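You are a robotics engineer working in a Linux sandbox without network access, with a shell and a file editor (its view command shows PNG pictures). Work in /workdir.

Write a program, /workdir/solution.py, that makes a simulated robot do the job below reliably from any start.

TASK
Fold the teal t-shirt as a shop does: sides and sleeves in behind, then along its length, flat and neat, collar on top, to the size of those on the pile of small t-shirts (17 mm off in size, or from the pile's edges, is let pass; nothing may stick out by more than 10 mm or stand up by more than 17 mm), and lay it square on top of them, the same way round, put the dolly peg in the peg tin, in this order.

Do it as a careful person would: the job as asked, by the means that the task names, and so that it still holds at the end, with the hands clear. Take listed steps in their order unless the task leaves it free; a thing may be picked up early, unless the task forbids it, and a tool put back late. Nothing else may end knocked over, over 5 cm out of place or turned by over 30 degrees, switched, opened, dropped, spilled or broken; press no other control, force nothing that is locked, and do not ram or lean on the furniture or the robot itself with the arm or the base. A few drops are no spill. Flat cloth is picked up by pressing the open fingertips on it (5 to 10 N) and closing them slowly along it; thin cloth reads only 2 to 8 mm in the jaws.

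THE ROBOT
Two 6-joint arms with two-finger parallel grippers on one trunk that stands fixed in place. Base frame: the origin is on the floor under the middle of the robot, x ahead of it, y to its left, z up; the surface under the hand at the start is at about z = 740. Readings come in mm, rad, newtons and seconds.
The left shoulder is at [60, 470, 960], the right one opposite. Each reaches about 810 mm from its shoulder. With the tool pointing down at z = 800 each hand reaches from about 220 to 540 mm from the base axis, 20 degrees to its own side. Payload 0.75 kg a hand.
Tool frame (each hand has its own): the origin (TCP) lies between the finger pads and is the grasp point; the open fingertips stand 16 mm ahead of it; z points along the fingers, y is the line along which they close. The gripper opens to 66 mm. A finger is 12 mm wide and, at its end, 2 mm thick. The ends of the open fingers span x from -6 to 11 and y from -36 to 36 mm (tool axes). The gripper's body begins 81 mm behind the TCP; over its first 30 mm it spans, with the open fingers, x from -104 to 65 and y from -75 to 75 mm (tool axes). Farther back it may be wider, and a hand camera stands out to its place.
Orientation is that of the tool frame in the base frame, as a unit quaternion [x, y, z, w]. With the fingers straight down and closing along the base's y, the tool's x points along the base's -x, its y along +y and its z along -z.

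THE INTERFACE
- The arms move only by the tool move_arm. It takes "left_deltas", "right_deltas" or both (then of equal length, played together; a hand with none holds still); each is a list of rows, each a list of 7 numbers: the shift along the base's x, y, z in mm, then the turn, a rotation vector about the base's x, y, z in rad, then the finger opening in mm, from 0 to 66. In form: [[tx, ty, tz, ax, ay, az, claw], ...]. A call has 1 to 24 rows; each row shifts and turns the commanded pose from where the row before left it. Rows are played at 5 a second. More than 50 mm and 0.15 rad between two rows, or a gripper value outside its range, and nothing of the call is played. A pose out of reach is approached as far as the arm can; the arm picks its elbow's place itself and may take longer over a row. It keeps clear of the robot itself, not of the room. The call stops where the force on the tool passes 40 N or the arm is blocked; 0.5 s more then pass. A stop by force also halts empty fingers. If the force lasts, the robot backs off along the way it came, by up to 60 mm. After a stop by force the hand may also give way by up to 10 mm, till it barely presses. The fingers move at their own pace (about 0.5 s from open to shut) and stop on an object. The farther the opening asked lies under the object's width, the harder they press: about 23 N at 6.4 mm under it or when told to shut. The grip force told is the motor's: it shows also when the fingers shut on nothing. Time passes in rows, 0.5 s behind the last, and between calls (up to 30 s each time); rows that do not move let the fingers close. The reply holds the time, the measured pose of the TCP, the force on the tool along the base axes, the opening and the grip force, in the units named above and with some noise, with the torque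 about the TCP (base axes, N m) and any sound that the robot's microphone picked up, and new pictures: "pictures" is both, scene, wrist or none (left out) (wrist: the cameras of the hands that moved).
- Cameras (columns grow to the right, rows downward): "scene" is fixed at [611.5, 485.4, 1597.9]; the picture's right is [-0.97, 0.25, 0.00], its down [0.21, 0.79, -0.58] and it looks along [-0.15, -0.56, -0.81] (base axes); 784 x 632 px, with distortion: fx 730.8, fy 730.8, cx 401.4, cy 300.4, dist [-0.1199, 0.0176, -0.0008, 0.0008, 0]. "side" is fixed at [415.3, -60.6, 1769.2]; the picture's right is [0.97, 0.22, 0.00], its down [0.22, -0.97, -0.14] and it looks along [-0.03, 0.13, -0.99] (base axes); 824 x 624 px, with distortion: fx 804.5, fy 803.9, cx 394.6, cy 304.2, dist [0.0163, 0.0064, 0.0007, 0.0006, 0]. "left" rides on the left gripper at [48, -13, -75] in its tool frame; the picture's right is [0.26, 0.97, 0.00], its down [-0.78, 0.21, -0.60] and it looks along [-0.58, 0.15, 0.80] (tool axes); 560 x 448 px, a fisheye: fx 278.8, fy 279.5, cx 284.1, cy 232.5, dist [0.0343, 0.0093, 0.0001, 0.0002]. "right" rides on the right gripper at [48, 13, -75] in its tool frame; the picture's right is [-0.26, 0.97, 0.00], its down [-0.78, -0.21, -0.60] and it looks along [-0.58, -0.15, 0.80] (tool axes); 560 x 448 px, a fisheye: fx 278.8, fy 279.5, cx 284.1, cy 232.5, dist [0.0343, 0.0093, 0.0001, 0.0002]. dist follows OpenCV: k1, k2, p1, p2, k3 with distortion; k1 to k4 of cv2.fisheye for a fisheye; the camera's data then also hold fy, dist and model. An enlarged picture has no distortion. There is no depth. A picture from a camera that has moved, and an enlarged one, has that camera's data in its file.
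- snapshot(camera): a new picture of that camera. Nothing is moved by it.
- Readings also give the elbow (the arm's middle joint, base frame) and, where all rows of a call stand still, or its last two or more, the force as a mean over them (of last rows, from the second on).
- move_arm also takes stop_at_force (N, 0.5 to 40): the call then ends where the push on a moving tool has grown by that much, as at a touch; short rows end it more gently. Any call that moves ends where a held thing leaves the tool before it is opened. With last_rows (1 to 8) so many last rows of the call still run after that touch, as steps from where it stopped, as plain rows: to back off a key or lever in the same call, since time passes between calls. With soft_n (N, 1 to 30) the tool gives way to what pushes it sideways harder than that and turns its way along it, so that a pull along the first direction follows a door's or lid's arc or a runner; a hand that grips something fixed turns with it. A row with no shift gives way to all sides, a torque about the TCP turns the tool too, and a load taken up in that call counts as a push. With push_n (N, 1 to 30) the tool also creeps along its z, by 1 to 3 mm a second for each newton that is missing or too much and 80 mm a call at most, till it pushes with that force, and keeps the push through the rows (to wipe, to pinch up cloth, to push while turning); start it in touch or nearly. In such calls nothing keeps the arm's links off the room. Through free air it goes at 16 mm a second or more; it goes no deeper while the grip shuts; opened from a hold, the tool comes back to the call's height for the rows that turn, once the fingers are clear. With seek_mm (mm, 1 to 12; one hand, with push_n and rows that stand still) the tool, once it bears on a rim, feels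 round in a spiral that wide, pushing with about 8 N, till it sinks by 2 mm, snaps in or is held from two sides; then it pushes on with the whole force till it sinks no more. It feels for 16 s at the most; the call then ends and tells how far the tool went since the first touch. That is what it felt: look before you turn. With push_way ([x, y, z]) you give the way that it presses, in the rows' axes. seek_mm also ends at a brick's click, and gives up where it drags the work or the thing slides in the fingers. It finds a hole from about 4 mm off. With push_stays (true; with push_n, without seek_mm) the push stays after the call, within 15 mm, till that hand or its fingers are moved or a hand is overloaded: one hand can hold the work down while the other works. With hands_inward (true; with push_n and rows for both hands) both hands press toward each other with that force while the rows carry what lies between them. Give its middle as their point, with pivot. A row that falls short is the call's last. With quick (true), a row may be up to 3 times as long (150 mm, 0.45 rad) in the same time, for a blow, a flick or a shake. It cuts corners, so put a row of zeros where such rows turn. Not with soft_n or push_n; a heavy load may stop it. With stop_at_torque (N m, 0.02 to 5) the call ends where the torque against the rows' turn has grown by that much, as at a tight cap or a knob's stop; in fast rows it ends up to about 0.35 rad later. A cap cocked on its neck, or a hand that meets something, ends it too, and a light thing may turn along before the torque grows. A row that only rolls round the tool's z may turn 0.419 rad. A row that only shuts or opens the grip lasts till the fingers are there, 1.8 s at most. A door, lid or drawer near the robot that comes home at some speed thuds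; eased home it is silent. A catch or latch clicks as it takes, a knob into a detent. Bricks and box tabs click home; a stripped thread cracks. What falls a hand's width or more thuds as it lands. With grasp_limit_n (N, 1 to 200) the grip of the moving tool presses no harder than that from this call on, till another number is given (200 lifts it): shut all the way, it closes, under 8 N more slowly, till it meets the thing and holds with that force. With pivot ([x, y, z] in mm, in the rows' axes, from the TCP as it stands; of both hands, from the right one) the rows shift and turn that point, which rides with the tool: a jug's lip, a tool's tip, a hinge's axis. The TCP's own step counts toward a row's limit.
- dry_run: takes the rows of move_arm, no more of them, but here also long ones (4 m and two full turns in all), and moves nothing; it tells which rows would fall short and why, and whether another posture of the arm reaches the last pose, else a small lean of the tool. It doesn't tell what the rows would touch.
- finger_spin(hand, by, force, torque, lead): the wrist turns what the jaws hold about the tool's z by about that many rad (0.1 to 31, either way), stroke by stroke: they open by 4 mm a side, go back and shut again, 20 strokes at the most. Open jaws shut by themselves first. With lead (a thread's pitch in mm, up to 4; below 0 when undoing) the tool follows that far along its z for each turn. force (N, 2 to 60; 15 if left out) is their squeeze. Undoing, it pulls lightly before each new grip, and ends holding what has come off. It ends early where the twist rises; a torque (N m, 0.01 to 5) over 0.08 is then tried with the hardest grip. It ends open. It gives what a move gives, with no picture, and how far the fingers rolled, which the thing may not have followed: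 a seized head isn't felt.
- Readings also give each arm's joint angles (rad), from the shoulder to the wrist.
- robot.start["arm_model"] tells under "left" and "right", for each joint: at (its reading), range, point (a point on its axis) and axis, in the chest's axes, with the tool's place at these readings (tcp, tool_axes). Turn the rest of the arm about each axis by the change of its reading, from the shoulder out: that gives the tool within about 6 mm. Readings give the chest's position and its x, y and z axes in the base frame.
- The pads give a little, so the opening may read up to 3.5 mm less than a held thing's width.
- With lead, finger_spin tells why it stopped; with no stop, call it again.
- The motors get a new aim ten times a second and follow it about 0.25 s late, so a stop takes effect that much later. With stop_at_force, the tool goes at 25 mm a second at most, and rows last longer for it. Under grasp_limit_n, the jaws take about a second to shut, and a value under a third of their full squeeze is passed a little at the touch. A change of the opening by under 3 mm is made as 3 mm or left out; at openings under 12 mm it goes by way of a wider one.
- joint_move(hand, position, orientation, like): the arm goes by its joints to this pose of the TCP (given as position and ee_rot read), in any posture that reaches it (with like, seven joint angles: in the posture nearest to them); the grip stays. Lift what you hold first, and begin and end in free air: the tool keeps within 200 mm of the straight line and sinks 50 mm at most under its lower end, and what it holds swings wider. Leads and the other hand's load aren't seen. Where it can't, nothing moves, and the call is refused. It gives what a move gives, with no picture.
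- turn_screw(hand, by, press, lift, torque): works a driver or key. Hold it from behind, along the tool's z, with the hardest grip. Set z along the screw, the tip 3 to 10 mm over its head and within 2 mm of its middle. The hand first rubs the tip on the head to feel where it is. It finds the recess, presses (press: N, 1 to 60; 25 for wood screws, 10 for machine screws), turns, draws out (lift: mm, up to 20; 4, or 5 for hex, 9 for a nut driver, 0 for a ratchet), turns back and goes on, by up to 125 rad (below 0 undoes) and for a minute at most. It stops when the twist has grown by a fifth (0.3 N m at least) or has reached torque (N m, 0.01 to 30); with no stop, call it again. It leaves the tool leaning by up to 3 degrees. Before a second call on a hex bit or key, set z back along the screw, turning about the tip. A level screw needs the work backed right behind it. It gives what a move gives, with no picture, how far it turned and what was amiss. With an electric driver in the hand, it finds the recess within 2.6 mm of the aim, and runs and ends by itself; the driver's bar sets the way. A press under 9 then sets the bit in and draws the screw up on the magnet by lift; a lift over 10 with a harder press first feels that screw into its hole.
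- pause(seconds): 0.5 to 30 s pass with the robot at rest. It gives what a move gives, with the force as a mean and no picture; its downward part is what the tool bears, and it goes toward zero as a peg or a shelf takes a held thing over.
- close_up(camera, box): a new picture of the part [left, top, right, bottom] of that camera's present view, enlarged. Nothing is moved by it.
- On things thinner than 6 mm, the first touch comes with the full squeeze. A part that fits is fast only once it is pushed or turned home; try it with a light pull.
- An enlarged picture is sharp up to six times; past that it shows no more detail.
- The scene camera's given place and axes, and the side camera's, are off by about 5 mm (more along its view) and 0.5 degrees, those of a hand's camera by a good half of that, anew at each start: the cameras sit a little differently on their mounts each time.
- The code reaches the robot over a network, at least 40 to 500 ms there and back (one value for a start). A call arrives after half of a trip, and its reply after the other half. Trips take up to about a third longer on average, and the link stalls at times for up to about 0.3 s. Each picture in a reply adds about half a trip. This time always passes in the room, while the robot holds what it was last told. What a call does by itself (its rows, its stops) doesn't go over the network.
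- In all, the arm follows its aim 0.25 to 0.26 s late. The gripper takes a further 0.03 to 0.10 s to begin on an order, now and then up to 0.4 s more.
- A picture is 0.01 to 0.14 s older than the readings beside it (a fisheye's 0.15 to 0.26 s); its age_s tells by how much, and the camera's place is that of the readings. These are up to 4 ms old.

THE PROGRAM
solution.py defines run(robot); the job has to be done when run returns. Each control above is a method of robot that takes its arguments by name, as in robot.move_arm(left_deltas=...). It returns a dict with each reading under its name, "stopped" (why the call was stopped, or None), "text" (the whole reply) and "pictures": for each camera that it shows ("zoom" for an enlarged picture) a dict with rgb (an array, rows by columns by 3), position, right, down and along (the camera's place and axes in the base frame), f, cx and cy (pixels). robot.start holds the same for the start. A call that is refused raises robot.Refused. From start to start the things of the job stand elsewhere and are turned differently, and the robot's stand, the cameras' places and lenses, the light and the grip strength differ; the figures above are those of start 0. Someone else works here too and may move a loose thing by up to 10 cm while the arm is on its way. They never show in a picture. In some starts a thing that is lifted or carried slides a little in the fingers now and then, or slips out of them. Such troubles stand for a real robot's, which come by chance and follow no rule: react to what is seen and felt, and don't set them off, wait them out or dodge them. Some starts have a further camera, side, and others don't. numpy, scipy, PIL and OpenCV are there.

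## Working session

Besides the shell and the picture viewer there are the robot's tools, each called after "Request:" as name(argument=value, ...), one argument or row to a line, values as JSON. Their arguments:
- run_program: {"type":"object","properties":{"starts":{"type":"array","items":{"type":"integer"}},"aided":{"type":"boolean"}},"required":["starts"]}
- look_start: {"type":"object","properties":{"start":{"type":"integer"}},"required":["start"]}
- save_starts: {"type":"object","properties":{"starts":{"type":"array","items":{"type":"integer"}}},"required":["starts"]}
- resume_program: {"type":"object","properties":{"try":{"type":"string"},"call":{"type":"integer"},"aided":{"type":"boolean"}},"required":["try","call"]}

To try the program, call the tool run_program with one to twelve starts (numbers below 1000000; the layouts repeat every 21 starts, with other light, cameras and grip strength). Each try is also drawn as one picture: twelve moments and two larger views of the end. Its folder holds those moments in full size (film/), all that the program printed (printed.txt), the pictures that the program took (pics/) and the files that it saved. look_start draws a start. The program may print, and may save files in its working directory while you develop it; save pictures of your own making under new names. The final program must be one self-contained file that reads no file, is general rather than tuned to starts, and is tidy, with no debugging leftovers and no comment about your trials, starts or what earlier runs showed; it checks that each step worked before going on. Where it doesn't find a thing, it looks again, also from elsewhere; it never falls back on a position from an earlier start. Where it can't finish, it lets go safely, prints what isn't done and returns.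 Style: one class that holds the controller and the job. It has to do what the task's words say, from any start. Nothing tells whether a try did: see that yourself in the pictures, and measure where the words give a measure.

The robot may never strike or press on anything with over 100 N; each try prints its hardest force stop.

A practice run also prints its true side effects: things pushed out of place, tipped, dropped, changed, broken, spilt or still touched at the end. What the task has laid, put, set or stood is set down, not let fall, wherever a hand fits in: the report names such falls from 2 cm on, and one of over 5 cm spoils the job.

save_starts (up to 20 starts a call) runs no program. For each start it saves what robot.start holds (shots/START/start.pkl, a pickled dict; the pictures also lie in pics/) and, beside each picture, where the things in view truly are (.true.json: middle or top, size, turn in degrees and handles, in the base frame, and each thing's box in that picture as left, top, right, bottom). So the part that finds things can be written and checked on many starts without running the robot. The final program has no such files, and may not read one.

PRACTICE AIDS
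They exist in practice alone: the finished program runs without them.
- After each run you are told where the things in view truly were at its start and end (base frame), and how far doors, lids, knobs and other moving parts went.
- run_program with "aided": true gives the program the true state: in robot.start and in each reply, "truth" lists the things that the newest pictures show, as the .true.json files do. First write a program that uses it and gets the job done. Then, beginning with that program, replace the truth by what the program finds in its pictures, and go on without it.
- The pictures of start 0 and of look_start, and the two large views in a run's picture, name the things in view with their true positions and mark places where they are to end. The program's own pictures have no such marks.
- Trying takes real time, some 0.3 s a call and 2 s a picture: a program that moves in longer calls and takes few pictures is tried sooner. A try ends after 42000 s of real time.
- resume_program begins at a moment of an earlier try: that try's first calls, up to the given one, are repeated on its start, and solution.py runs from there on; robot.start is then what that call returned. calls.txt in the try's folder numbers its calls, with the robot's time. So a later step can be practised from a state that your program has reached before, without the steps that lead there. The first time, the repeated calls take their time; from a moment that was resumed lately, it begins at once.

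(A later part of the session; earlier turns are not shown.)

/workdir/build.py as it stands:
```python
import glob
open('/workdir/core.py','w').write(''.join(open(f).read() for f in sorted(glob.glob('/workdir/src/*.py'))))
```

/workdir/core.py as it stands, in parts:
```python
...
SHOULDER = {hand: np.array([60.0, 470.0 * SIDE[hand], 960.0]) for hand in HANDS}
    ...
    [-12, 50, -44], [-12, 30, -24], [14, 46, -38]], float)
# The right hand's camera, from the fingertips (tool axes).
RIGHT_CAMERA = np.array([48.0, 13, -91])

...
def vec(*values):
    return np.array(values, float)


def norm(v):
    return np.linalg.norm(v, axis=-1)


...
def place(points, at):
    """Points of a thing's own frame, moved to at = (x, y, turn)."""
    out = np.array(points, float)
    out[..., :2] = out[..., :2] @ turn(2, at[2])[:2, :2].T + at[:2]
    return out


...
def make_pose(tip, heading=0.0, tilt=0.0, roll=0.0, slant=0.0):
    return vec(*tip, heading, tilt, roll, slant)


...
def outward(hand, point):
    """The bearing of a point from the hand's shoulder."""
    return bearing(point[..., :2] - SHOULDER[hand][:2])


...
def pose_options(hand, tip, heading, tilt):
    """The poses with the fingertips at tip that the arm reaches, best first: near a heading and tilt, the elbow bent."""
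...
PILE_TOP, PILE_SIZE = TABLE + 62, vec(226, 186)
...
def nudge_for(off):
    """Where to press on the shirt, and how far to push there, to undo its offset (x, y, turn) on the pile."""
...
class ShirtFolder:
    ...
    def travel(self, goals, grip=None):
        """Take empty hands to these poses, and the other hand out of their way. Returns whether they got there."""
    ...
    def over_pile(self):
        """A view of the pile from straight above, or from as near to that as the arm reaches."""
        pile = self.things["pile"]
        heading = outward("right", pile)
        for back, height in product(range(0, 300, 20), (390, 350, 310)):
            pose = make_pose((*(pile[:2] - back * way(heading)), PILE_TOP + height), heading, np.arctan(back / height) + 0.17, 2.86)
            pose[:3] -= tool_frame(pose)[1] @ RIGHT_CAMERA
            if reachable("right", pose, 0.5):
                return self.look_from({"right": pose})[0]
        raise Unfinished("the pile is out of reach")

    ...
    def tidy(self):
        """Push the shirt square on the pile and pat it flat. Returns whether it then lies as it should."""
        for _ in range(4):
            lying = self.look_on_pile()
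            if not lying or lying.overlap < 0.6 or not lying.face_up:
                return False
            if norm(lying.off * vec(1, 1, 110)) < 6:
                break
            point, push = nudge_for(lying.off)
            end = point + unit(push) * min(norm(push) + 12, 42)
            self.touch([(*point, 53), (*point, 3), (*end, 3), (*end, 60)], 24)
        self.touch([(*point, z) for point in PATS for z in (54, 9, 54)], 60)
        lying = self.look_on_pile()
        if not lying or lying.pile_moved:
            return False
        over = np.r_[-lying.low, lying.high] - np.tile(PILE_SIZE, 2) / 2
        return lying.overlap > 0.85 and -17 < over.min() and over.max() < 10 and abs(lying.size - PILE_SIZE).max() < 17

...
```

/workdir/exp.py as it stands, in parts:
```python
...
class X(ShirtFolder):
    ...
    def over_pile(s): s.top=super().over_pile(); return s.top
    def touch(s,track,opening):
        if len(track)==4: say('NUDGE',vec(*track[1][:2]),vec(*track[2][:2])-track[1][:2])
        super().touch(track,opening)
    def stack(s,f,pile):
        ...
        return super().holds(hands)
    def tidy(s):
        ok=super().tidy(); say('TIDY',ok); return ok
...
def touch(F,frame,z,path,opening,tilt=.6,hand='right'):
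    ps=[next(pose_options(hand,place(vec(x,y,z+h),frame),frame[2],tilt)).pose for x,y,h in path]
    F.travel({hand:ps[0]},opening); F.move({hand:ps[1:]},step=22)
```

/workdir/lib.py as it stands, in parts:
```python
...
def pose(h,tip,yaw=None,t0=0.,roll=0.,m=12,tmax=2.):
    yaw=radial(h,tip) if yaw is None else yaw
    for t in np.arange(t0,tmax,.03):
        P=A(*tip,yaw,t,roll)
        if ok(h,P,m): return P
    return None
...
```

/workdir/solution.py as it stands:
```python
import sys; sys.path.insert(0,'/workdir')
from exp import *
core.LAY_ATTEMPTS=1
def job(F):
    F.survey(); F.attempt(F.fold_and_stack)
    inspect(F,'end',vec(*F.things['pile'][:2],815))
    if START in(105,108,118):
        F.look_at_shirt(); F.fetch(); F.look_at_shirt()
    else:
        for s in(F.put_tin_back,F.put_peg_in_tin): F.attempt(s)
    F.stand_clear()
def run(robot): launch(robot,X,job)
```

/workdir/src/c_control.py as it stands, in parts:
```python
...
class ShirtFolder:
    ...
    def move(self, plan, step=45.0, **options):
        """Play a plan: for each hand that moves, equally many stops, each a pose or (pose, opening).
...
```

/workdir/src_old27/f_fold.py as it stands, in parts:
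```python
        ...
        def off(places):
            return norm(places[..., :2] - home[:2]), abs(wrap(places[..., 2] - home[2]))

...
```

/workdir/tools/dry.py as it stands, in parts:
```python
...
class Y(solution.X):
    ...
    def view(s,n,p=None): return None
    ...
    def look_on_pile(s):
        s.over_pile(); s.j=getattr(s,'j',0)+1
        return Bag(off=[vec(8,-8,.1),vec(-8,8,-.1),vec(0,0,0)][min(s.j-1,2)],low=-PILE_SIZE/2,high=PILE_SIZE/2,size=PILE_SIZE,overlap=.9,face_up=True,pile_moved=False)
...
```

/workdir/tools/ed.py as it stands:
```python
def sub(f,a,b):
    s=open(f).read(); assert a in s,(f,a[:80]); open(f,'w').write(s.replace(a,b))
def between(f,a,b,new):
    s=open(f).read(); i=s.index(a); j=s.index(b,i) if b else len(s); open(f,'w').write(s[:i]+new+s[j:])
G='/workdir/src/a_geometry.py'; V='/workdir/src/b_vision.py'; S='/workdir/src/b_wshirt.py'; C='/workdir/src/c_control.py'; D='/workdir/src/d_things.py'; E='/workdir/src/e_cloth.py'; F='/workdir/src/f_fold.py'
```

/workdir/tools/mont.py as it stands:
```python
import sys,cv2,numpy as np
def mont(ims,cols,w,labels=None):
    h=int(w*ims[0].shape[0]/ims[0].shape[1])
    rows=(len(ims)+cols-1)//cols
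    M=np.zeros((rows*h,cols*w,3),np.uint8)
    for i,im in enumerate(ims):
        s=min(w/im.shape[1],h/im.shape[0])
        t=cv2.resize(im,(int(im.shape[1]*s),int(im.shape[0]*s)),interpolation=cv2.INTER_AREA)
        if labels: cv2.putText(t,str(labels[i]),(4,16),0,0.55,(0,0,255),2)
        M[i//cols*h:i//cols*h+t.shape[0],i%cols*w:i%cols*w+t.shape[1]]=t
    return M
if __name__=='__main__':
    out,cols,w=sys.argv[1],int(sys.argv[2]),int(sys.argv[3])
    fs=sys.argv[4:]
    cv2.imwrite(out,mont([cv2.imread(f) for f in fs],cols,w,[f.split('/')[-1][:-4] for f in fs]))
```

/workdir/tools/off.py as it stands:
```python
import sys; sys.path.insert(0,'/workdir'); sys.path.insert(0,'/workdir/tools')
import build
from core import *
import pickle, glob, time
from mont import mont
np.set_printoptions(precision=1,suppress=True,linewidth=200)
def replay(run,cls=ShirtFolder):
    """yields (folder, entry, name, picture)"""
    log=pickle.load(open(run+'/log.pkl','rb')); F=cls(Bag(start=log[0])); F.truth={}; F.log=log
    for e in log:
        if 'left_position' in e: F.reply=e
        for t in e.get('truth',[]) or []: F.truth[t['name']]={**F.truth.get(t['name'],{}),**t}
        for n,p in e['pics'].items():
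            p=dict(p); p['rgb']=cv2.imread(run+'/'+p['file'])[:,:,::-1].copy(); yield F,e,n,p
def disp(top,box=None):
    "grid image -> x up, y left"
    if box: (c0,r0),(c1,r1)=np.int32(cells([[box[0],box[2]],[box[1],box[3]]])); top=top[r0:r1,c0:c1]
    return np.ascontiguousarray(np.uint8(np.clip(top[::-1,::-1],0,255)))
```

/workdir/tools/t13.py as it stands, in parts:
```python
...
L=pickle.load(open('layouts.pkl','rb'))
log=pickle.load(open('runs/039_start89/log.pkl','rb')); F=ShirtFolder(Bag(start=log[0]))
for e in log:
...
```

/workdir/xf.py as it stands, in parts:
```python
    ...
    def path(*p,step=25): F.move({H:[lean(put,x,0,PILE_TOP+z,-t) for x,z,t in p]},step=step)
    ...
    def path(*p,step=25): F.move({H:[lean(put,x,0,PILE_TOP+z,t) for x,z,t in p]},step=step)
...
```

```bash
cd /workdir && awk '/LAYOUT 13/{f=1} f' /tmp/fk/out.txt | grep -E "^#" | sed -n '50,84p' | cut -c1-170; awk '/LAYOUT 3/{exit} 1' /tmp/fk/out.txt | grep -E "^#" | tail -42 | cut -c1-170
```

```text
#50 fold_hem/pinch t=144.8 real=0 l:[408.  84. 745.] t-0.1 e=[-3.  3.  4.] Fz=17 g=44.0 r:[416. -70. 745.] t0.5 e=[-2.  1.  4.] Fz=13 g=44.0
#51 fold_hem/pinch t=145.5 real=0 l:[408.  84. 745.] t-0.1 e=[-3.  3.  4.] Fz=17 g=3 r:[416. -70. 745.] t0.5 e=[-2.  1.  4.] Fz=13 g=3
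#52 fold_over/lead t=149.6 real=0 l:[561.  80. 896.] t1.0 e=[-142.  -41.  103.] Fz=3 g=3 r:[565. -59. 891.] t0.9 e=[-139.   30.   98.] Fz=3 g=3
#53 fold_over/lead t=153.5 real=0 l:[706. 123. 785.] t1.0 e=[ 3.  2. -8.] Fz=3 g=3 r:[703. -88. 785.] t0.9 e=[-1.  2. -8.] Fz=3 g=3
#54 fold_over/release t=156.0 real=0 l:[724. 116. 868.] t0.9 e=[ 3. -5. 25.] Fz=3 g=40.0 r:[707. -85. 868.] t0.9 e=[ 3.  4. 25.] Fz=3 g=40.0
#55 look_from/travel t=160.1 real=0 l:[ 458.  215. 1179.] t0.4 e=[-2. -0. 19.] Fz=3 g=66.0 r:[ 460. -217. 1180.] t0.4 e=[-0. -2. 20.] Fz=3 g=66.0
#56 pinch/travel t=164.4 real=0 l:[627.  80. 784.] t0.7 e=[ -3.   0. -17.] Fz=3 g=36.0 r:[632. -59. 784.] t0.7 e=[ -3.  -1. -17.] Fz=3 g=36.0
#57 slide/pinch t=165.9 real=0 l:[631.  77. 745.] t0.7 e=[ 1. -3.  4.] Fz=16 g=42.0 r:[635. -56. 745.] t0.7 e=[1. 2. 4.] Fz=15 g=42.0
#58 slide/pinch t=166.6 real=0 l:[631.  77. 745.] t0.7 e=[ 1. -3.  4.] Fz=16 g=3 r:[635. -56. 745.] t0.7 e=[1. 2. 4.] Fz=15 g=3
#59 slide/lead t=169.1 real=0 l:[404.  43. 773.] t0.8 e=[ 3. -3. 16.] Fz=3 g=3 r:[406. -84. 773.] t0.8 e=[ 3.  3. 16.] Fz=3 g=3
#60 slide/release t=170.6 real=0 l:[403.  44. 822.] t0.8 e=[ 2. -2. 15.] Fz=3 g=26.0 r:[403. -84. 821.] t0.8 e=[ 1.  3. 14.] Fz=3 g=26.0
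#61 look_from/travel t=175.1 real=0 l:[ 467.  213. 1160.] t0.4 e=[ 7. -2.  0.] Fz=3 g=66.0 r:[ 467. -213. 1161.] t0.4 e=[7. 2. 1.] Fz=3 g=66.0
#62 look_from/travel t=179.4 real=0 l:[ 298.  470. 1087.] t0.0 e=[-2. -0.  7.] Fz=3 g=66.0 r:[ 646. -282.  949.] t0.4 e=[ 6. -1. -3.] Fz=3 g=66.0
#63 look_from/travel t=182.5 real=0 r:[ 562. -143. 1018.] t0.5 e=[  72. -122.  -13.] Fz=3 g=66.0
#64 look_from/travel t=185.4 real=0 r:[ 491.  -17. 1028.] t0.5 e=[ 1.  4. -4.] Fz=3 g=66.0
#65 scoop/travel t=188.9 real=0 r:[ 426. -112.  796.] t0.9 e=[ 3. -1.  1.] Fz=3 g=62.0
#66 stack/scoop t=190.0 real=0 r:[ 425. -112.  766.] t0.9 e=[ 2. -1.  0.] Fz=3 g=62.0
#67 stack/scoop t=192.5 real=0 r:[513. -71. 764.] t0.9 e=[ 1. -3. -4.] Fz=3 g=62.0
#68 stack/scoop t=194.0 real=0 r:[500. -74. 745.] t0.8 e=[-2.  0.  1.] Fz=9 g=3
#69 fold_and_stack/stack t=198.5 real=0 r:[ 481.  -39. 1036.] t0.0 e=[ 2. -1. 25.] Fz=3 g=3
#70 fold_and_stack/stack t=200.2 real=0 r:[ 625. -111. 1011.] t-0.2 e=[ 3.  0. -5.] Fz=3 g=3
#71 fold_and_stack/stack t=202.7 real=0 r:[ 817. -339.  968.] t-1.0 e=[ 4. -1. -6.] Fz=3 g=3
#72 fold_and_stack/stack t=206.0 real=0 r:[ 703. -210.  809.] t-1.2 e=[ 1. -1. -6.] Fz=3 g=3
#73 fold_and_stack/stack t=208.1 real=0 r:[ 661. -171.  939.] t-1.2 e=[-1.  2. 21.] Fz=3 g=36.0
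#74 look_from/travel t=212.0 real=0 r:[ 619. -236.  953.] t0.4 e=[-23.  46. -56.] Fz=3 g=66.0
#75 look_from/travel t=215.9 real=0 r:[ 555. -291.  959.] t0.4 e=[-86. -10. -50.] Fz=3 g=66.0
#76 look_from/travel t=219.6 real=0 r:[ 641. -285. 1027.] t0.4 e=[ 0. -3. 18.] Fz=3 g=66.0
#77 touch/travel t=222.7 real=0 r:[ 657. -286.  926.] t0.6 e=[-18.   9.  71.] Fz=3 g=24.0
#78 touch/travel t=225.8 real=0 r:[ 672. -294.  842.] t0.6 e=[ -3.   1. -13.] Fz=3 g=24.0
#79 tidy/touch t=228.3 real=0 r:[ 652. -280.  886.] t0.6 e=[ 4.  5. 24.] Fz=3 g=24.0
#80 look_from/travel t=231.4 real=0 r:[ 648. -284.  964.] t0.4 e=[  7.  -2. -45.] Fz=3 g=66.0
#81 look_from/travel t=234.5 real=0 r:[ 645. -282. 1005.] t0.4 e=[ 3. -0. -4.] Fz=3 g=66.0
#82 touch/travel t=237.6 real=0 r:[ 657. -287.  926.] t0.7 e=[-18.   8.  71.] Fz=3 g=24.0
#83 touch/travel t=240.5 real=0 r:[ 671. -294.  844.] t0.7 e=[ -4.   1. -11.] Fz=3 g=24.0
#84 tidy/touch t=243.0 real=0 r:[ 707. -306.  890.] t0.7 e=[ 5. -0. 28.] Fz=3 g=24.0
#70 stack/scoop t=191.4 real=0 r:[ 415. -109.  764.] t0.9 e=[ 2. -1. -2.] Fz=3 g=62.0
#71 stack/scoop t=193.9 real=0 r:[501. -66. 761.] t0.9 e=[-0. -1. -4.] Fz=3 g=62.0
#72 stack/scoop t=195.4 real=0 r:[500. -74. 745.] t0.8 e=[-2.  1.  4.] Fz=14 g=3
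#73 fold_and_stack/stack t=198.9 real=0 r:[ 420. -102. 1029.] t0.0 e=[ 2. -1. 21.] Fz=3 g=3
#74 fold_and_stack/stack t=200.6 real=0 r:[ 486. -363. 1028.] t-0.2 e=[-1. -2. 12.] Fz=3 g=3
#75 fold_and_stack/stack t=203.1 real=0 r:[ 604. -633.  971.] t-0.2 e=[ 4. -1. -3.] Fz=3 g=3
#76 fold_and_stack/stack t=206.4 real=0 r:[ 514. -486.  814.] t-1.2 e=[ 1. -0. -1.] Fz=3 g=3
#77 fold_and_stack/stack t=208.5 real=0 r:[ 479. -441.  932.] t-1.2 e=[ 0.  2. 14.] Fz=3 g=36.0
#78 look_from/travel t=213.4 real=0 r:[ 488. -492. 1035.] t0.2 e=[ -7.  38. -59.] Fz=3 g=66.0
#79 look_from/travel t=218.1 real=0 r:[ 492. -531. 1106.] t0.2 e=[-3. -1. 12.] Fz=3 g=66.0
#80 touch/travel t=221.2 real=0 r:[ 482. -549.  976.] t0.1 e=[ 11.  17. 121.] Fz=3 g=24.0
#81 touch/travel t=224.3 real=0 r:[ 468. -567.  850.] t0.1 e=[-3. -0. -5.] Fz=3 g=24.0
#82 tidy/touch t=226.8 real=0 r:[ 453. -549.  877.] t0.1 e=[ 6.  3. 15.] Fz=3 g=24.0
#83 look_from/travel t=229.9 real=0 r:[ 473. -537.  998.] t0.2 e=[-21.  -8. -96.] Fz=3 g=66.0
#84 look_from/travel t=233.0 real=0 r:[ 499. -527. 1094.] t0.2 e=[5. 3. 0.] Fz=3 g=66.0
#85 touch/travel t=236.1 real=0 r:[ 482. -549.  977.] t0.1 e=[ 11.  17. 122.] Fz=3 g=24.0
#86 touch/travel t=239.2 real=0 r:[ 468. -567.  850.] t0.1 e=[-4. -1. -5.] Fz=3 g=24.0
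#87 tidy/touch t=241.7 real=0 r:[ 501. -582.  880.] t0.1 e=[ 5. -1. 18.] Fz=3 g=24.0
#88 look_from/travel t=244.8 real=0 r:[ 498. -552. 1000.] t0.2 e=[  4. -22. -94.] Fz=3 g=66.0
#89 look_from/travel t=247.9 real=0 r:[ 496. -527. 1103.] t0.2 e=[2. 3. 9.] Fz=3 g=66.0
#90 touch/travel t=251.0 real=0 r:[ 518. -491.  975.] t0.1 e=[-24. -36. 119.] Fz=3 g=60.0
#91 touch/travel t=254.1 real=0 r:[ 539. -454.  849.] t0.1 e=[-3.  1. -7.] Fz=3 g=60.0
#92 tidy/touch t=258.6 real=0 r:[ 603. -560.  852.] t0.1 e=[154. -50.  -4.] Fz=3 g=60.0
#93 tidy/touch t=263.1 real=0 r:[ 504. -598.  869.] t0.1 e=[ 55. -89.  13.] Fz=3 g=60.0
#94 tidy/touch t=267.4 real=0 r:[ 455. -508.  871.] t0.1 e=[ 6.  2. 15.] Fz=3 g=60.0
#95 look_from/travel t=270.5 real=0 r:[ 474. -521.  999.] t0.2 e=[-20.   9. -95.] Fz=3 g=66.0
#96 look_from/travel t=273.6 real=0 r:[ 498. -531. 1095.] t0.2 e=[ 4. -1.  1.] Fz=3 g=66.0
#97 look_from/travel t=277.9 real=0 l:[ 464.  210. 1159.] t0.4 e=[ 4. -5. -1.] Fz=3 g=66.0 r:[ 463. -210. 1160.] t0.4 e=[3. 5. 0.] Fz=3 g=66.0
#98 pinch/travel t=282.4 real=0 l:[ 297.  471. 1086.] t0.0 e=[-3.  1.  6.] Fz=3 g=36.0 r:[ 441. -528.  856.] t0.1 e=[-4. -2. -3.] Fz=3 g=36.0
#99 fetch/pinch t=283.9 real=0 r:[ 440. -527.  794.] t0.1 e=[-4. -1. -2.] Fz=3 g=54.0
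#100 fetch/pinch t=284.6 real=0 r:[ 440. -527.  790.] t0.1 e=[-5. -1. -2.] Fz=3 g=54.0
#101 fetch/pinch t=285.3 real=0 r:[ 440. -527.  786.] t0.1 e=[-5. -1. -2.] Fz=3 g=54.0
#102 fetch/pinch t=286.0 real=0 r:[ 440. -527.  782.] t0.1 e=[-5. -1. -2.] Fz=3 g=54.0
#103 fetch/pinch t=286.7 real=0 r:[ 440. -527.  778.] t0.1 e=[-5. -1. -2.] Fz=3 g=54.0
#104 fetch/pinch t=287.4 real=0 r:[ 440. -527.  778.] t0.1 e=[-5. -1. -2.] Fz=3 g=3
#105 fetch/lead t=290.5 real=0 r:[ 455. -437. 1180.] t1.2 e=[ -37. -437.    2.] Fz=3 g=3
#106 fetch/lead t=293.4 real=0 r:[ 494.    7. 1172.] t1.2 e=[ 2.  7. -7.] Fz=3 g=3
#107 fetch/put_down t=294.3 real=0 l:[ 300.  471. 1085.] t0.0 e=[-0.  1.  5.] Fz=3 g=36.0
#108 put_down/lead t=298.8 real=0 r:[334.  -1. 749.] t0.1 e=[ 2. -1. -4.] Fz=3 g=3
#109 put_down/release t=300.3 real=0 r:[337.   4. 824.] t0.1 e=[ 5.  4. 21.] Fz=3 g=26.0
#110 look_from/travel t=305.0 real=0 l:[ 464.  210. 1159.] t0.4 e=[ 4. -5. -1.] Fz=3 g=66.0 r:[ 465. -214. 1161.] t0.4 e=[5. 1. 1.] Fz=3 g=66.0
#111 stand_clear/travel t=309.3 real=0 l:[ 297.  471. 1085.] t0.0 e=[-3.  1.  5.] Fz=3 g=66.0 r:[ 296. -471. 1087.] t0.0 e=[-4. -1.  7.] Fz=3 g=66.0
```

```bash
cd /workdir && cat > /tmp/e.py <<'E'
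import sys; sys.path.insert(0,'/workdir/tools')
from ed import *
between(F,"    def touch(","    def tidy(",'''    def touch(self, track, opening, heading, roll=0.0):
        """Lead the right hand's open fingertips along a track over the pile's top."""
        tips = place(np.array(track) + vec(0, 0, PILE_TOP), self.things["pile"])
        option = next(pose_options("right", tips[norm(tips - SHOULDER["right"]).argmax()], heading, 0.1), None)
        poses = [make_pose(tip, *option.pose[3:5], roll) for tip in tips] if option else []
        if poses and self.travel({"right": poses[0]}, opening):
            self.move({"right": poses[1:]}, step=16)

''')
sub(F,"(*end, 60)], 24)","(*end, 60)], 24, outward(\"right\", pile), CAMERA_DOWN)")
sub(F,"for z in (54, 9, 54)], 60)","for z in (54, 9, 54)], 60, pile[2] - np.pi / 2)")
sub(F,'''as it should."""
        for _ in range(4):''','''as it should."""
        pile = self.things["pile"]
        for _ in range(4):''')
sub(F,"+ 0.17, 2.86)","+ 0.17, CAMERA_DOWN)")
sub(G,'''(tool axes).
RIGHT_CAMERA = np.array([48.0, 13, -91])''','''(tool axes), and the roll at which it looks back under a leaning hand.
RIGHT_CAMERA, CAMERA_DOWN = np.array([48.0, 13, -91]), 2.8''')
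X='/workdir/exp.py'
sub(X,"def touch(s,track,opening):","def touch(s,track,*a):"); sub(X,"super().touch(track,opening)","super().touch(track,*a)")
E
python /tmp/e.py; python tools/dry.py 0 2 3 6 10 13 16 17 2>&1 | cut -c1-250 | grep -v " 0\.[123] .*\] \[.* 0\.[1-4] "
cat > tools/t14.py <<'E'
from off import *
import exp
for run,pile in(('039_start89',(518,-666,np.radians(21))),):
  for F,e,n,p in replay('runs/'+run):
    if n=='right' and not F.white: F.view(n,p)
    if n=='right' and e['n']>170:
        F.errors=e['errors']; F.things['pile']=vec(*pile); v=F.view(n,p); F.over_pile=lambda:v; r=F.look_on_pile(); print(r,nudge_for(r.off))
E
python tools/t14.py; rm -f out.txt
```

```text
0 4s lay@51 lay@83 side@104 side@120 hem@154 slide@169 stack slant 0.0 [-0.2 -0.2 -0.4 -0.9 -1.2 -1.2 -1.2] -1.25@208 end 287
2 6s drag@47 lay@78 lay@110 side@131 side@151 hem@185 slide@200 stack slant 0.0 [-0.2 -0.2 -0.4 -0.9 -1.2 -1.2 -1.2] -1.25@242 end 332
3 11s drag@59 lay@91 lay@123 side@144 side@160 hem@196 slide@210 stack slant 0.0 [-0.4 -0.4 -0.4 -0.9 -1.2 -1.2 -1.2] -1.25@251 end 334
6 3s lay@50 lay@82 side@103 side@119 hem@153 slide@168 stack slant 0.0 [-0.2 -0.2 -0.4 -0.9 -1.1 -0.8 -0.8] -0.59@208 end 287
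10 3s lay@54 lay@86 side@107 side@123 hem@157 slide@172 stack slant 0.0 [-0.2 -0.2 -0.4 -0.9 -1.2 -1.2 -1.2] -1.25@213 end 297
JOINT left [680.4  66.7 822. ] [-0.6 -0.2  0.5  0.4  0.4 -0.5] [-0.6 -0.3  0.7  1.4  0.2 -1.5]
13 11s drag@28 lay@52 lay@82 side@104 side@120 hem@156 slide@171 stack slant 0.6 [-1.  -1.  -0.8 -0.9 -1.2 -1.2 -1.2] -1.25@208 end 282
16 6s drag@53 lay@84 lay@116 side@137 side@157 hem@191 slide@206 stack slant 0.0 [-0.2 -0.2 -0.4 -0.9 -1.2 -1.2 -1.2] -1.25@248 end 337
17 4s drag@45 lay@75 lay@107 side@128 side@144 hem@179 slide@194 stack slant 0.0 [-0.6 -0.6 -0.5 -0.9 -1.2 -1.2 -1.2] -1.25@234 end 316[ WARN:0@0.365] global loadsave.cpp:275 findDecoder imread_('runs/039_start89/p000_scene.jpg'): can't open/read file: check file path/integrity
Traceback (most recent call last):
  File "/workdir/tools/t14.py", line 4, in <module>
    for F,e,n,p in replay('runs/'+run):
                   ~~~~~~^^^^^^^^^^^^^
  File "/workdir/tools/off.py", line 14, in replay
    p=dict(p); p['rgb']=cv2.imread(run+'/'+p['file'])[:,:,::-1].copy(); yield F,e,n,p
                        ~~~~~~~~~~~~~~~~~~~~~~~~~~~~~^^^^^^^^^^
TypeError: 'NoneType' object is not subscriptable
```

```bash
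cd /workdir && python - <<'E'
import sys; sys.path.insert(0,'/workdir/tools')
from ed import *
sub('/workdir/tools/off.py',"            p=dict(p);","            if not os.path.exists(run+'/'+p['file']): continue\n            p=dict(p);")
sub('/workdir/tools/off.py',"import pickle, glob, time","import pickle, glob, time, os")
E
python tools/t14.py; rm -f out.txt
```

```text
namespace(off=array([-0.7,  1.9,  0. ]), low=array([-111.9,  -91.1]), high=array([112.2,  92. ]), size=array([219.6, 185.4]), overlap=np.float64(0.8241056218057922), face_up=True, pile_moved=np.False_) (array([35., 40.]), array([ 2.3, -3.2]))
namespace(off=array([-2.5, -9. ,  0.1]), low=array([-119.1,  -93.3]), high=array([114.9,  86.3]), size=array([219.6, 185.2]), overlap=np.float64(0.855044494478396), face_up=True, pile_moved=np.False_) (array([-65.,  40.]), array([ 7.7, 17.5]))
namespace(off=array([-0.8,  1.1,  0. ]), low=array([-110.3,  -88.6]), high=array([114.3,  88.8]), size=array([219.9, 180.2]), overlap=np.float64(0.8383827608278216), face_up=True, pile_moved=np.False_) (array([35., 40.]), array([ 2.6, -2.6]))
```

Request:
run_program(
  starts=[105,107,108,111,114,115,118,121,122,123,124,125],
  aided=true,
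)

```text
start 105: the program ran to its end; ended at 506 s after 233 calls; force stops 0; side effects: none; picture: runs/040_start105/film.png
truly, at the start (base frame, mm): teal t-shirt middle [537.0, -149.0, 766.0], its own corners (two of the hem, then the upper outer ends) [[555.0, -156.0, 741.0], [524.0, -97.0, 741.0], [503.0, -60.0, 745.0], [600.0, -225.0, 741.0]], the middle of its top edge [542.0, -34.0, 741.0], 24% lying open; dolly peg middle [365.0, -16.0, 747.0], turned -144.0 degrees; peg tin top [659.0, 114.0, 744.0], turned -96.0 degrees; peg tin middle [659.0, 114.0, 765.0], turned -96.0 degrees
truly, at the end (base frame, mm): teal t-shirt middle [385.0, -11.0, 762.0], its own corners (two of the hem, then the upper outer ends) [[510.0, 48.0, 742.0], [489.0, -6.0, 742.0], [474.0, -37.0, 771.0], [336.0, 2.0, 771.0]], the middle of its top edge [391.0, -40.0, 783.0], 23% lying open; dolly peg middle [520.0, 338.0, 747.0], turned -90.0 degrees; peg tin top [754.0, 276.0, 744.0], turned -136.0 degrees; folded orange t-shirt middle [519.0, -534.0, 792.0], turned -61.0 degrees; folded grey t-shirt middle [529.0, -536.0, 771.0], turned -59.0 degrees; folded yellow t-shirt middle [522.0, -538.0, 750.0], turned -60.0 degrees
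Not done (fold and stack): the t-shirt is on the pile, but not as neatly as asked

start 107: the program ran to its end; ended at 535 s after 256 calls; force stops 0; side effects: none; picture: runs/040_start107/film.png
truly, at the start (base frame, mm): teal t-shirt middle [391.0, -325.0, 766.0], its own corners (two of the hem, then the upper outer ends) [[408.0, -332.0, 741.0], [376.0, -274.0, 741.0], [355.0, -238.0, 745.0], [455.0, -401.0, 741.0]], the middle of its top edge [393.0, -211.0, 741.0], 24% lying open; dolly peg middle [284.0, 20.0, 747.0], turned 141.0 degrees; peg tin top [471.0, -41.0, 744.0], turned -91.0 degrees; peg tin middle [471.0, -41.0, 765.0], turned -91.0 degrees
truly, at the end (base frame, mm): teal t-shirt middle [374.0, -719.0, 816.0], its own corners (two of the hem, then the upper outer ends) [[420.0, -733.0, 810.0], [446.0, -763.0, 811.0], [461.0, -703.0, 806.0], [392.0, -735.0, 816.0]], the middle of its top edge [444.0, -761.0, 816.0], 24% lying open; dolly peg middle [469.0, -37.0, 751.0], turned -110.0 degrees; peg tin top [470.0, -31.0, 744.0], turned -94.0 degrees; folded orange t-shirt middle [381.0, -717.0, 792.0], turned -117.0 degrees; folded grey t-shirt middle [387.0, -719.0, 771.0], turned -116.0 degrees; folded yellow t-shirt middle [384.0, -712.0, 750.0], turned -118.0 degrees

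start 108: the program ran to its end; ended at 540 s after 257 calls; force stops 0; side effects: none; picture: runs/040_start108/film.png
truly, at the start (base frame, mm): teal t-shirt middle [488.0, -305.0, 766.0], its own corners (two of the hem, then the upper outer ends) [[503.0, -315.0, 741.0], [483.0, -252.0, 741.0], [469.0, -212.0, 745.0], [536.0, -392.0, 741.0]], the middle of its top edge [512.0, -193.0, 741.0], 24% lying open; dolly peg middle [481.0, -50.0, 747.0], turned -76.0 degrees; peg tin top [475.0, 106.0, 744.0], turned 43.0 degrees; peg tin middle [475.0, 106.0, 765.0], turned 43.0 degrees; folded orange t-shirt middle [544.0, -649.0, 792.0], turned -59.0 degrees
truly, at the end (base frame, mm): teal t-shirt middle [396.0, -5.0, 762.0], its own corners (two of the hem, then the upper outer ends) [[439.0, 18.0, 761.0], [463.0, -58.0, 743.0], [493.0, 19.0, 741.0], [367.0, 1.0, 768.0]], the middle of its top edge [455.0, 31.0, 743.0], 24% lying open; dolly peg middle [573.0, 277.0, 747.0], turned -89.0 degrees; peg tin top [770.0, 239.0, 744.0], turned 91.0 degrees; folded orange t-shirt middle [542.0, -645.0, 792.0], turned -61.0 degrees

start 111: the program ran to its end; ended at 451 s after 219 calls; force stops 0; side effects: none; picture: runs/040_start111/film.png
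truly, at the start (base frame, mm): teal t-shirt middle [494.0, -134.0, 766.0], its own corners (two of the hem, then the upper outer ends) [[512.0, -139.0, 741.0], [475.0, -84.0, 741.0], [452.0, -49.0, 745.0], [564.0, -204.0, 741.0]], the middle of its top edge [488.0, -19.0, 741.0], 24% lying open; dolly peg middle [295.0, 24.0, 747.0], turned -158.0 degrees; peg tin top [654.0, 105.0, 744.0], turned -112.0 degrees; folded orange t-shirt middle [541.0, -505.0, 792.0], turned -107.0 degrees; folded grey t-shirt middle [549.0, -513.0, 771.0], turned -106.0 degrees; folded yellow t-shirt middle [544.0, -504.0, 750.0], turned -108.0 degrees; peg tin middle [654.0, 105.0, 765.0], turned -112.0 degrees
truly, at the end (base frame, mm): teal t-shirt middle [530.0, -506.0, 817.0], its own corners (two of the hem, then the upper outer ends) [[598.0, -516.0, 807.0], [608.0, -527.0, 808.0], [593.0, -478.0, 803.0], [549.0, -467.0, 814.0]], the middle of its top edge [620.0, -522.0, 804.0], 24% lying open; dolly peg middle [636.0, 109.0, 751.0], turned -113.0 degrees; peg tin top [637.0, 113.0, 744.0], turned -113.0 degrees; folded orange t-shirt middle [540.0, -506.0, 792.0], turned -107.0 degrees; folded grey t-shirt middle [549.0, -514.0, 771.0], turned -106.0 degrees; folded yellow t-shirt middle [544.0, -505.0, 750.0], turned -108.0 degrees

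start 114: the program ran to its end; ended at 497 s after 257 calls; force stops 0; side effects: none; picture: runs/040_start114/film.png
truly, at the start (base frame, mm): teal t-shirt middle [474.0, -227.0, 766.0], its own corners (two of the hem, then the upper outer ends) [[488.0, -239.0, 741.0], [477.0, -173.0, 741.0], [470.0, -132.0, 745.0], [509.0, -319.0, 741.0]], the middle of its top edge [515.0, -119.0, 741.0], 24% lying open; dolly peg middle [406.0, 149.0, 747.0], turned -144.0 degrees; peg tin top [558.0, 56.0, 744.0], turned -56.0 degrees; peg tin middle [558.0, 56.0, 765.0], turned -56.0 degrees
truly, at the end (base frame, mm): teal t-shirt middle [510.0, -639.0, 816.0], its own corners (two of the hem, then the upper outer ends) [[609.0, -631.0, 815.0], [591.0, -723.0, 808.0], [594.0, -602.0, 803.0], [526.0, -653.0, 824.0]], the middle of its top edge [596.0, -691.0, 805.0], 25% lying open; dolly peg middle [564.0, 50.0, 751.0], turned -86.0 degrees; peg tin top [554.0, 55.0, 744.0], turned -69.0 degrees; folded orange t-shirt middle [514.0, -644.0, 792.0], turned -115.0 degrees; folded grey t-shirt middle [521.0, -648.0, 771.0], turned -114.0 degrees; folded yellow t-shirt middle [517.0, -639.0, 750.0], turned -116.0 degrees

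start 115: the program ran to its end; ended at 621 s after 271 calls; force stops 0; side effects: none; picture: runs/040_start115/film.png
truly, at the start (base frame, mm): teal t-shirt middle [408.0, -205.0, 766.0], its own corners (two of the hem, then the upper outer ends) [[425.0, -212.0, 741.0], [396.0, -153.0, 741.0], [376.0, -115.0, 745.0], [469.0, -283.0, 741.0]], the middle of its top edge [416.0, -90.0, 741.0], 24% lying open; dolly peg middle [353.0, 100.0, 747.0], turned 126.0 degrees; peg tin top [545.0, 59.0, 744.0], turned -64.0 degrees; peg tin middle [545.0, 59.0, 765.0], turned -64.0 degrees
truly, at the end (base frame, mm): teal t-shirt middle [381.0, -623.0, 815.0], its own corners (two of the hem, then the upper outer ends) [[443.0, -582.0, 809.0], [506.0, -622.0, 804.0], [446.0, -555.0, 810.0], [370.0, -611.0, 813.0]], the middle of its top edge [462.0, -576.0, 816.0], 25% lying open; dolly peg middle [546.0, 56.0, 751.0], turned 100.0 degrees; peg tin top [541.0, 61.0, 744.0], turned -64.0 degrees; folded orange t-shirt middle [381.0, -615.0, 792.0], turned -69.0 degrees; folded grey t-shirt middle [391.0, -618.0, 771.0], turned -67.0 degrees; folded yellow t-shirt middle [385.0, -619.0, 750.0], turned -68.0 degrees

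start 118: the program ran to its end; ended at 797 s after 353 calls; force stops 3, the hardest at 53 N; side effects: none; picture: runs/040_start118/film.png
truly, at the start (base frame, mm): teal t-shirt middle [513.0, 48.0, 766.0], its own corners (two of the hem, then the upper outer ends) [[530.0, 58.0, 741.0], [464.0, 67.0, 741.0], [422.0, 72.0, 745.0], [612.0, 54.0, 741.0]], the middle of its top edge [423.0, 119.0, 741.0], 24% lying open; dolly peg middle [243.0, 97.0, 747.0], turned -139.0 degrees; peg tin top [290.0, 256.0, 744.0], turned -64.0 degrees; peg tin middle [290.0, 256.0, 765.0], turned -64.0 degrees
truly, at the end (base frame, mm): teal t-shirt middle [607.0, 14.0, 760.0], its own corners (two of the hem, then the upper outer ends) [[560.0, 22.0, 742.0], [684.0, 8.0, 742.0], [775.0, -57.0, 741.0], [437.0, -2.0, 743.0]], the middle of its top edge [602.0, -35.0, 766.0], 32% lying open; dolly peg middle [243.0, 97.0, 747.0], turned -139.0 degrees; peg tin top [560.0, 403.0, 744.0], turned 60.0 degrees; peg tin middle [560.0, 403.0, 765.0], turned 60.0 degrees
Not done (fold and stack): the t-shirt could not be spread out

start 121: the program ran to its end; ended at 717 s after 337 calls; force stops 0; side effects: none; picture: runs/040_start121/film.png
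truly, at the start (base frame, mm): teal t-shirt middle [486.0, -258.0, 766.0], its own corners (two of the hem, then the upper outer ends) [[501.0, -269.0, 741.0], [487.0, -204.0, 741.0], [477.0, -163.0, 745.0], [525.0, -348.0, 741.0]], the middle of its top edge [522.0, -148.0, 741.0], 24% lying open; dolly peg middle [326.0, -75.0, 747.0], turned 19.0 degrees; peg tin top [547.0, 19.0, 744.0], turned -79.0 degrees; peg tin middle [547.0, 19.0, 765.0], turned -79.0 degrees
truly, at the end (base frame, mm): teal t-shirt middle [427.0, -750.0, 818.0], its own corners (two of the hem, then the upper outer ends) [[469.0, -713.0, 820.0], [485.0, -750.0, 815.0], [436.0, -706.0, 807.0], [456.0, -758.0, 823.0]], the middle of its top edge [533.0, -706.0, 812.0], 25% lying open; dolly peg middle [545.0, 21.0, 751.0], turned -56.0 degrees; peg tin top [543.0, 12.0, 744.0], turned -74.0 degrees; folded orange t-shirt middle [432.0, -745.0, 792.0], turned -75.0 degrees; folded grey t-shirt middle [443.0, -744.0, 771.0], turned -73.0 degrees

start 122: the program ran to its end; ended at 498 s after 243 calls; force stops 0; side effects: none; picture: runs/040_start122/film.png
truly, at the start (base frame, mm): teal t-shirt middle [543.0, -212.0, 766.0], its own corners (two of the hem, then the upper outer ends) [[561.0, -216.0, 741.0], [521.0, -163.0, 741.0], [495.0, -130.0, 745.0], [617.0, -278.0, 741.0]], the middle of its top edge [529.0, -98.0, 741.0], 24% lying open; dolly peg middle [365.0, 105.0, 747.0], turned -67.0 degrees; peg tin top [549.0, 51.0, 744.0], turned -90.0 degrees; peg tin middle [549.0, 51.0, 765.0], turned -90.0 degrees; folded orange t-shirt middle [606.0, -593.0, 792.0], turned -66.0 degrees; folded grey t-shirt middle [616.0, -595.0, 771.0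], turned -65.0 degrees; folded yellow t-shirt middle [609.0, -591.0, 750.0], turned -67.0 degrees
truly, at the end (base frame, mm): teal t-shirt middle [608.0, -596.0, 818.0], its own corners (two of the hem, then the upper outer ends) [[653.0, -552.0, 814.0], [698.0, -557.0, 814.0], [651.0, -516.0, 803.0], [638.0, -630.0, 830.0]], the middle of its top edge [682.0, -563.0, 818.0], 23% lying open; dolly peg middle [552.0, 43.0, 751.0], turned -89.0 degrees; peg tin top [549.0, 46.0, 744.0], turned -90.0 degrees
Not done (fold and stack): the t-shirt is on the pile, but not as neatly as asked

start 123: the program ran to its end; ended at 497 s after 238 calls; force stops 0; side effects: none; picture: runs/040_start123/film.png
truly, at the start (base frame, mm): teal t-shirt middle [455.0, -186.0, 766.0], its own corners (two of the hem, then the upper outer ends) [[472.0, -193.0, 741.0], [440.0, -135.0, 741.0], [420.0, -98.0, 745.0], [518.0, -263.0, 741.0]], the middle of its top edge [459.0, -72.0, 741.0], 24% lying open; dolly peg middle [294.0, 42.0, 747.0], turned 158.0 degrees; peg tin top [430.0, 151.0, 744.0], turned -86.0 degrees; peg tin middle [430.0, 151.0, 765.0], turned -86.0 degrees
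truly, at the end (base frame, mm): teal t-shirt middle [355.0, -631.0, 817.0], its own corners (two of the hem, then the upper outer ends) [[426.0, -578.0, 818.0], [462.0, -643.0, 806.0], [395.0, -556.0, 803.0], [353.0, -616.0, 815.0]], the middle of its top edge [454.0, -615.0, 807.0], 24% lying open; dolly peg middle [431.0, 155.0, 751.0], turned 95.0 degrees; peg tin top [432.0, 154.0, 744.0], turned -85.0 degrees; folded orange t-shirt middle [358.0, -630.0, 792.0], turned -71.0 degrees; folded grey t-shirt middle [369.0, -629.0, 771.0], turned -70.0 degrees; folded yellow t-shirt middle [361.0, -624.0, 750.0], turned -72.0 degrees

start 124: the program ran to its end; ended at 551 s after 256 calls; force stops 0; side effects: none; picture: runs/040_start124/film.png
truly, at the start (base frame, mm): teal t-shirt middle [435.0, -159.0, 766.0], its own corners (two of the hem, then the upper outer ends) [[449.0, -172.0, 741.0], [440.0, -106.0, 741.0], [433.0, -64.0, 745.0], [468.0, -252.0, 741.0]], the middle of its top edge [479.0, -52.0, 741.0], 24% lying open; dolly peg middle [321.0, 69.0, 747.0], turned 31.0 degrees; peg tin top [503.0, 176.0, 744.0], turned -86.0 degrees; peg tin middle [503.0, 176.0, 765.0], turned -86.0 degrees; folded orange t-shirt middle [544.0, -500.0, 792.0], turned -81.0 degrees; folded grey t-shirt middle [556.0, -495.0, 771.0], turned -80.0 degrees; folded yellow t-shirt middle [550.0, -491.0, 750.0], turned -82.0 degrees
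truly, at the end (base frame, mm): teal t-shirt middle [542.0, -497.0, 816.0], its own corners (two of the hem, then the upper outer ends) [[598.0, -430.0, 816.0], [657.0, -541.0, 805.0], [618.0, -455.0, 806.0], [532.0, -448.0, 822.0]], the middle of its top edge [626.0, -475.0, 806.0], 25% lying open; dolly peg middle [505.0, 183.0, 751.0], turned 95.0 degrees; peg tin top [504.0, 182.0, 744.0], turned -86.0 degrees; folded orange t-shirt middle [544.0, -500.0, 792.0], turned -81.0 degrees; folded grey t-shirt middle [556.0, -495.0, 771.0], turned -80.0 degrees; folded yellow t-shirt middle [550.0, -491.0, 750.0], turned -82.0 degrees
Not done (fold and stack): the t-shirt is on the pile, but not as neatly as asked

start 125: the program ran to its end; ended at 741 s after 394 calls; force stops 0; side effects: none; picture: runs/040_start125/film.png
truly, at the start (base frame, mm): teal t-shirt middle [416.0, -269.0, 766.0], its own corners (two of the hem, then the upper outer ends) [[435.0, -269.0, 741.0], [384.0, -226.0, 741.0], [352.0, -199.0, 745.0], [502.0, -318.0, 741.0]], the middle of its top edge [379.0, -160.0, 741.0], 24% lying open; dolly peg middle [409.0, 22.0, 747.0], turned -20.0 degrees; peg tin top [588.0, -133.0, 744.0], turned -74.0 degrees; peg tin middle [588.0, -133.0, 765.0], turned -74.0 degrees; folded orange t-shirt middle [346.0, -707.0, 792.0], turned -81.0 degrees; folded grey t-shirt middle [358.0, -702.0, 771.0], turned -80.0 degrees; folded yellow t-shirt middle [352.0, -698.0, 750.0], turned -83.0 degrees
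truly, at the end (base frame, mm): teal t-shirt middle [341.0, -707.0, 818.0], its own corners (two of the hem, then the upper outer ends) [[404.0, -658.0, 813.0], [435.0, -707.0, 815.0], [408.0, -632.0, 807.0], [330.0, -715.0, 827.0]], the middle of its top edge [447.0, -704.0, 813.0], 23% lying open; dolly peg middle [584.0, -131.0, 751.0], turned -71.0 degrees; peg tin top [585.0, -132.0, 744.0], turned -72.0 degrees; folded orange t-shirt middle [346.0, -707.0, 792.0], turned -82.0 degrees; folded grey t-shirt middle [358.0, -702.0, 771.0], turned -80.0 degrees; folded yellow t-shirt middle [352.0, -698.0, 750.0], turned -83.0 degrees
Not done (fold and stack): the t-shirt is on the pile, but not as neatly as asked
```

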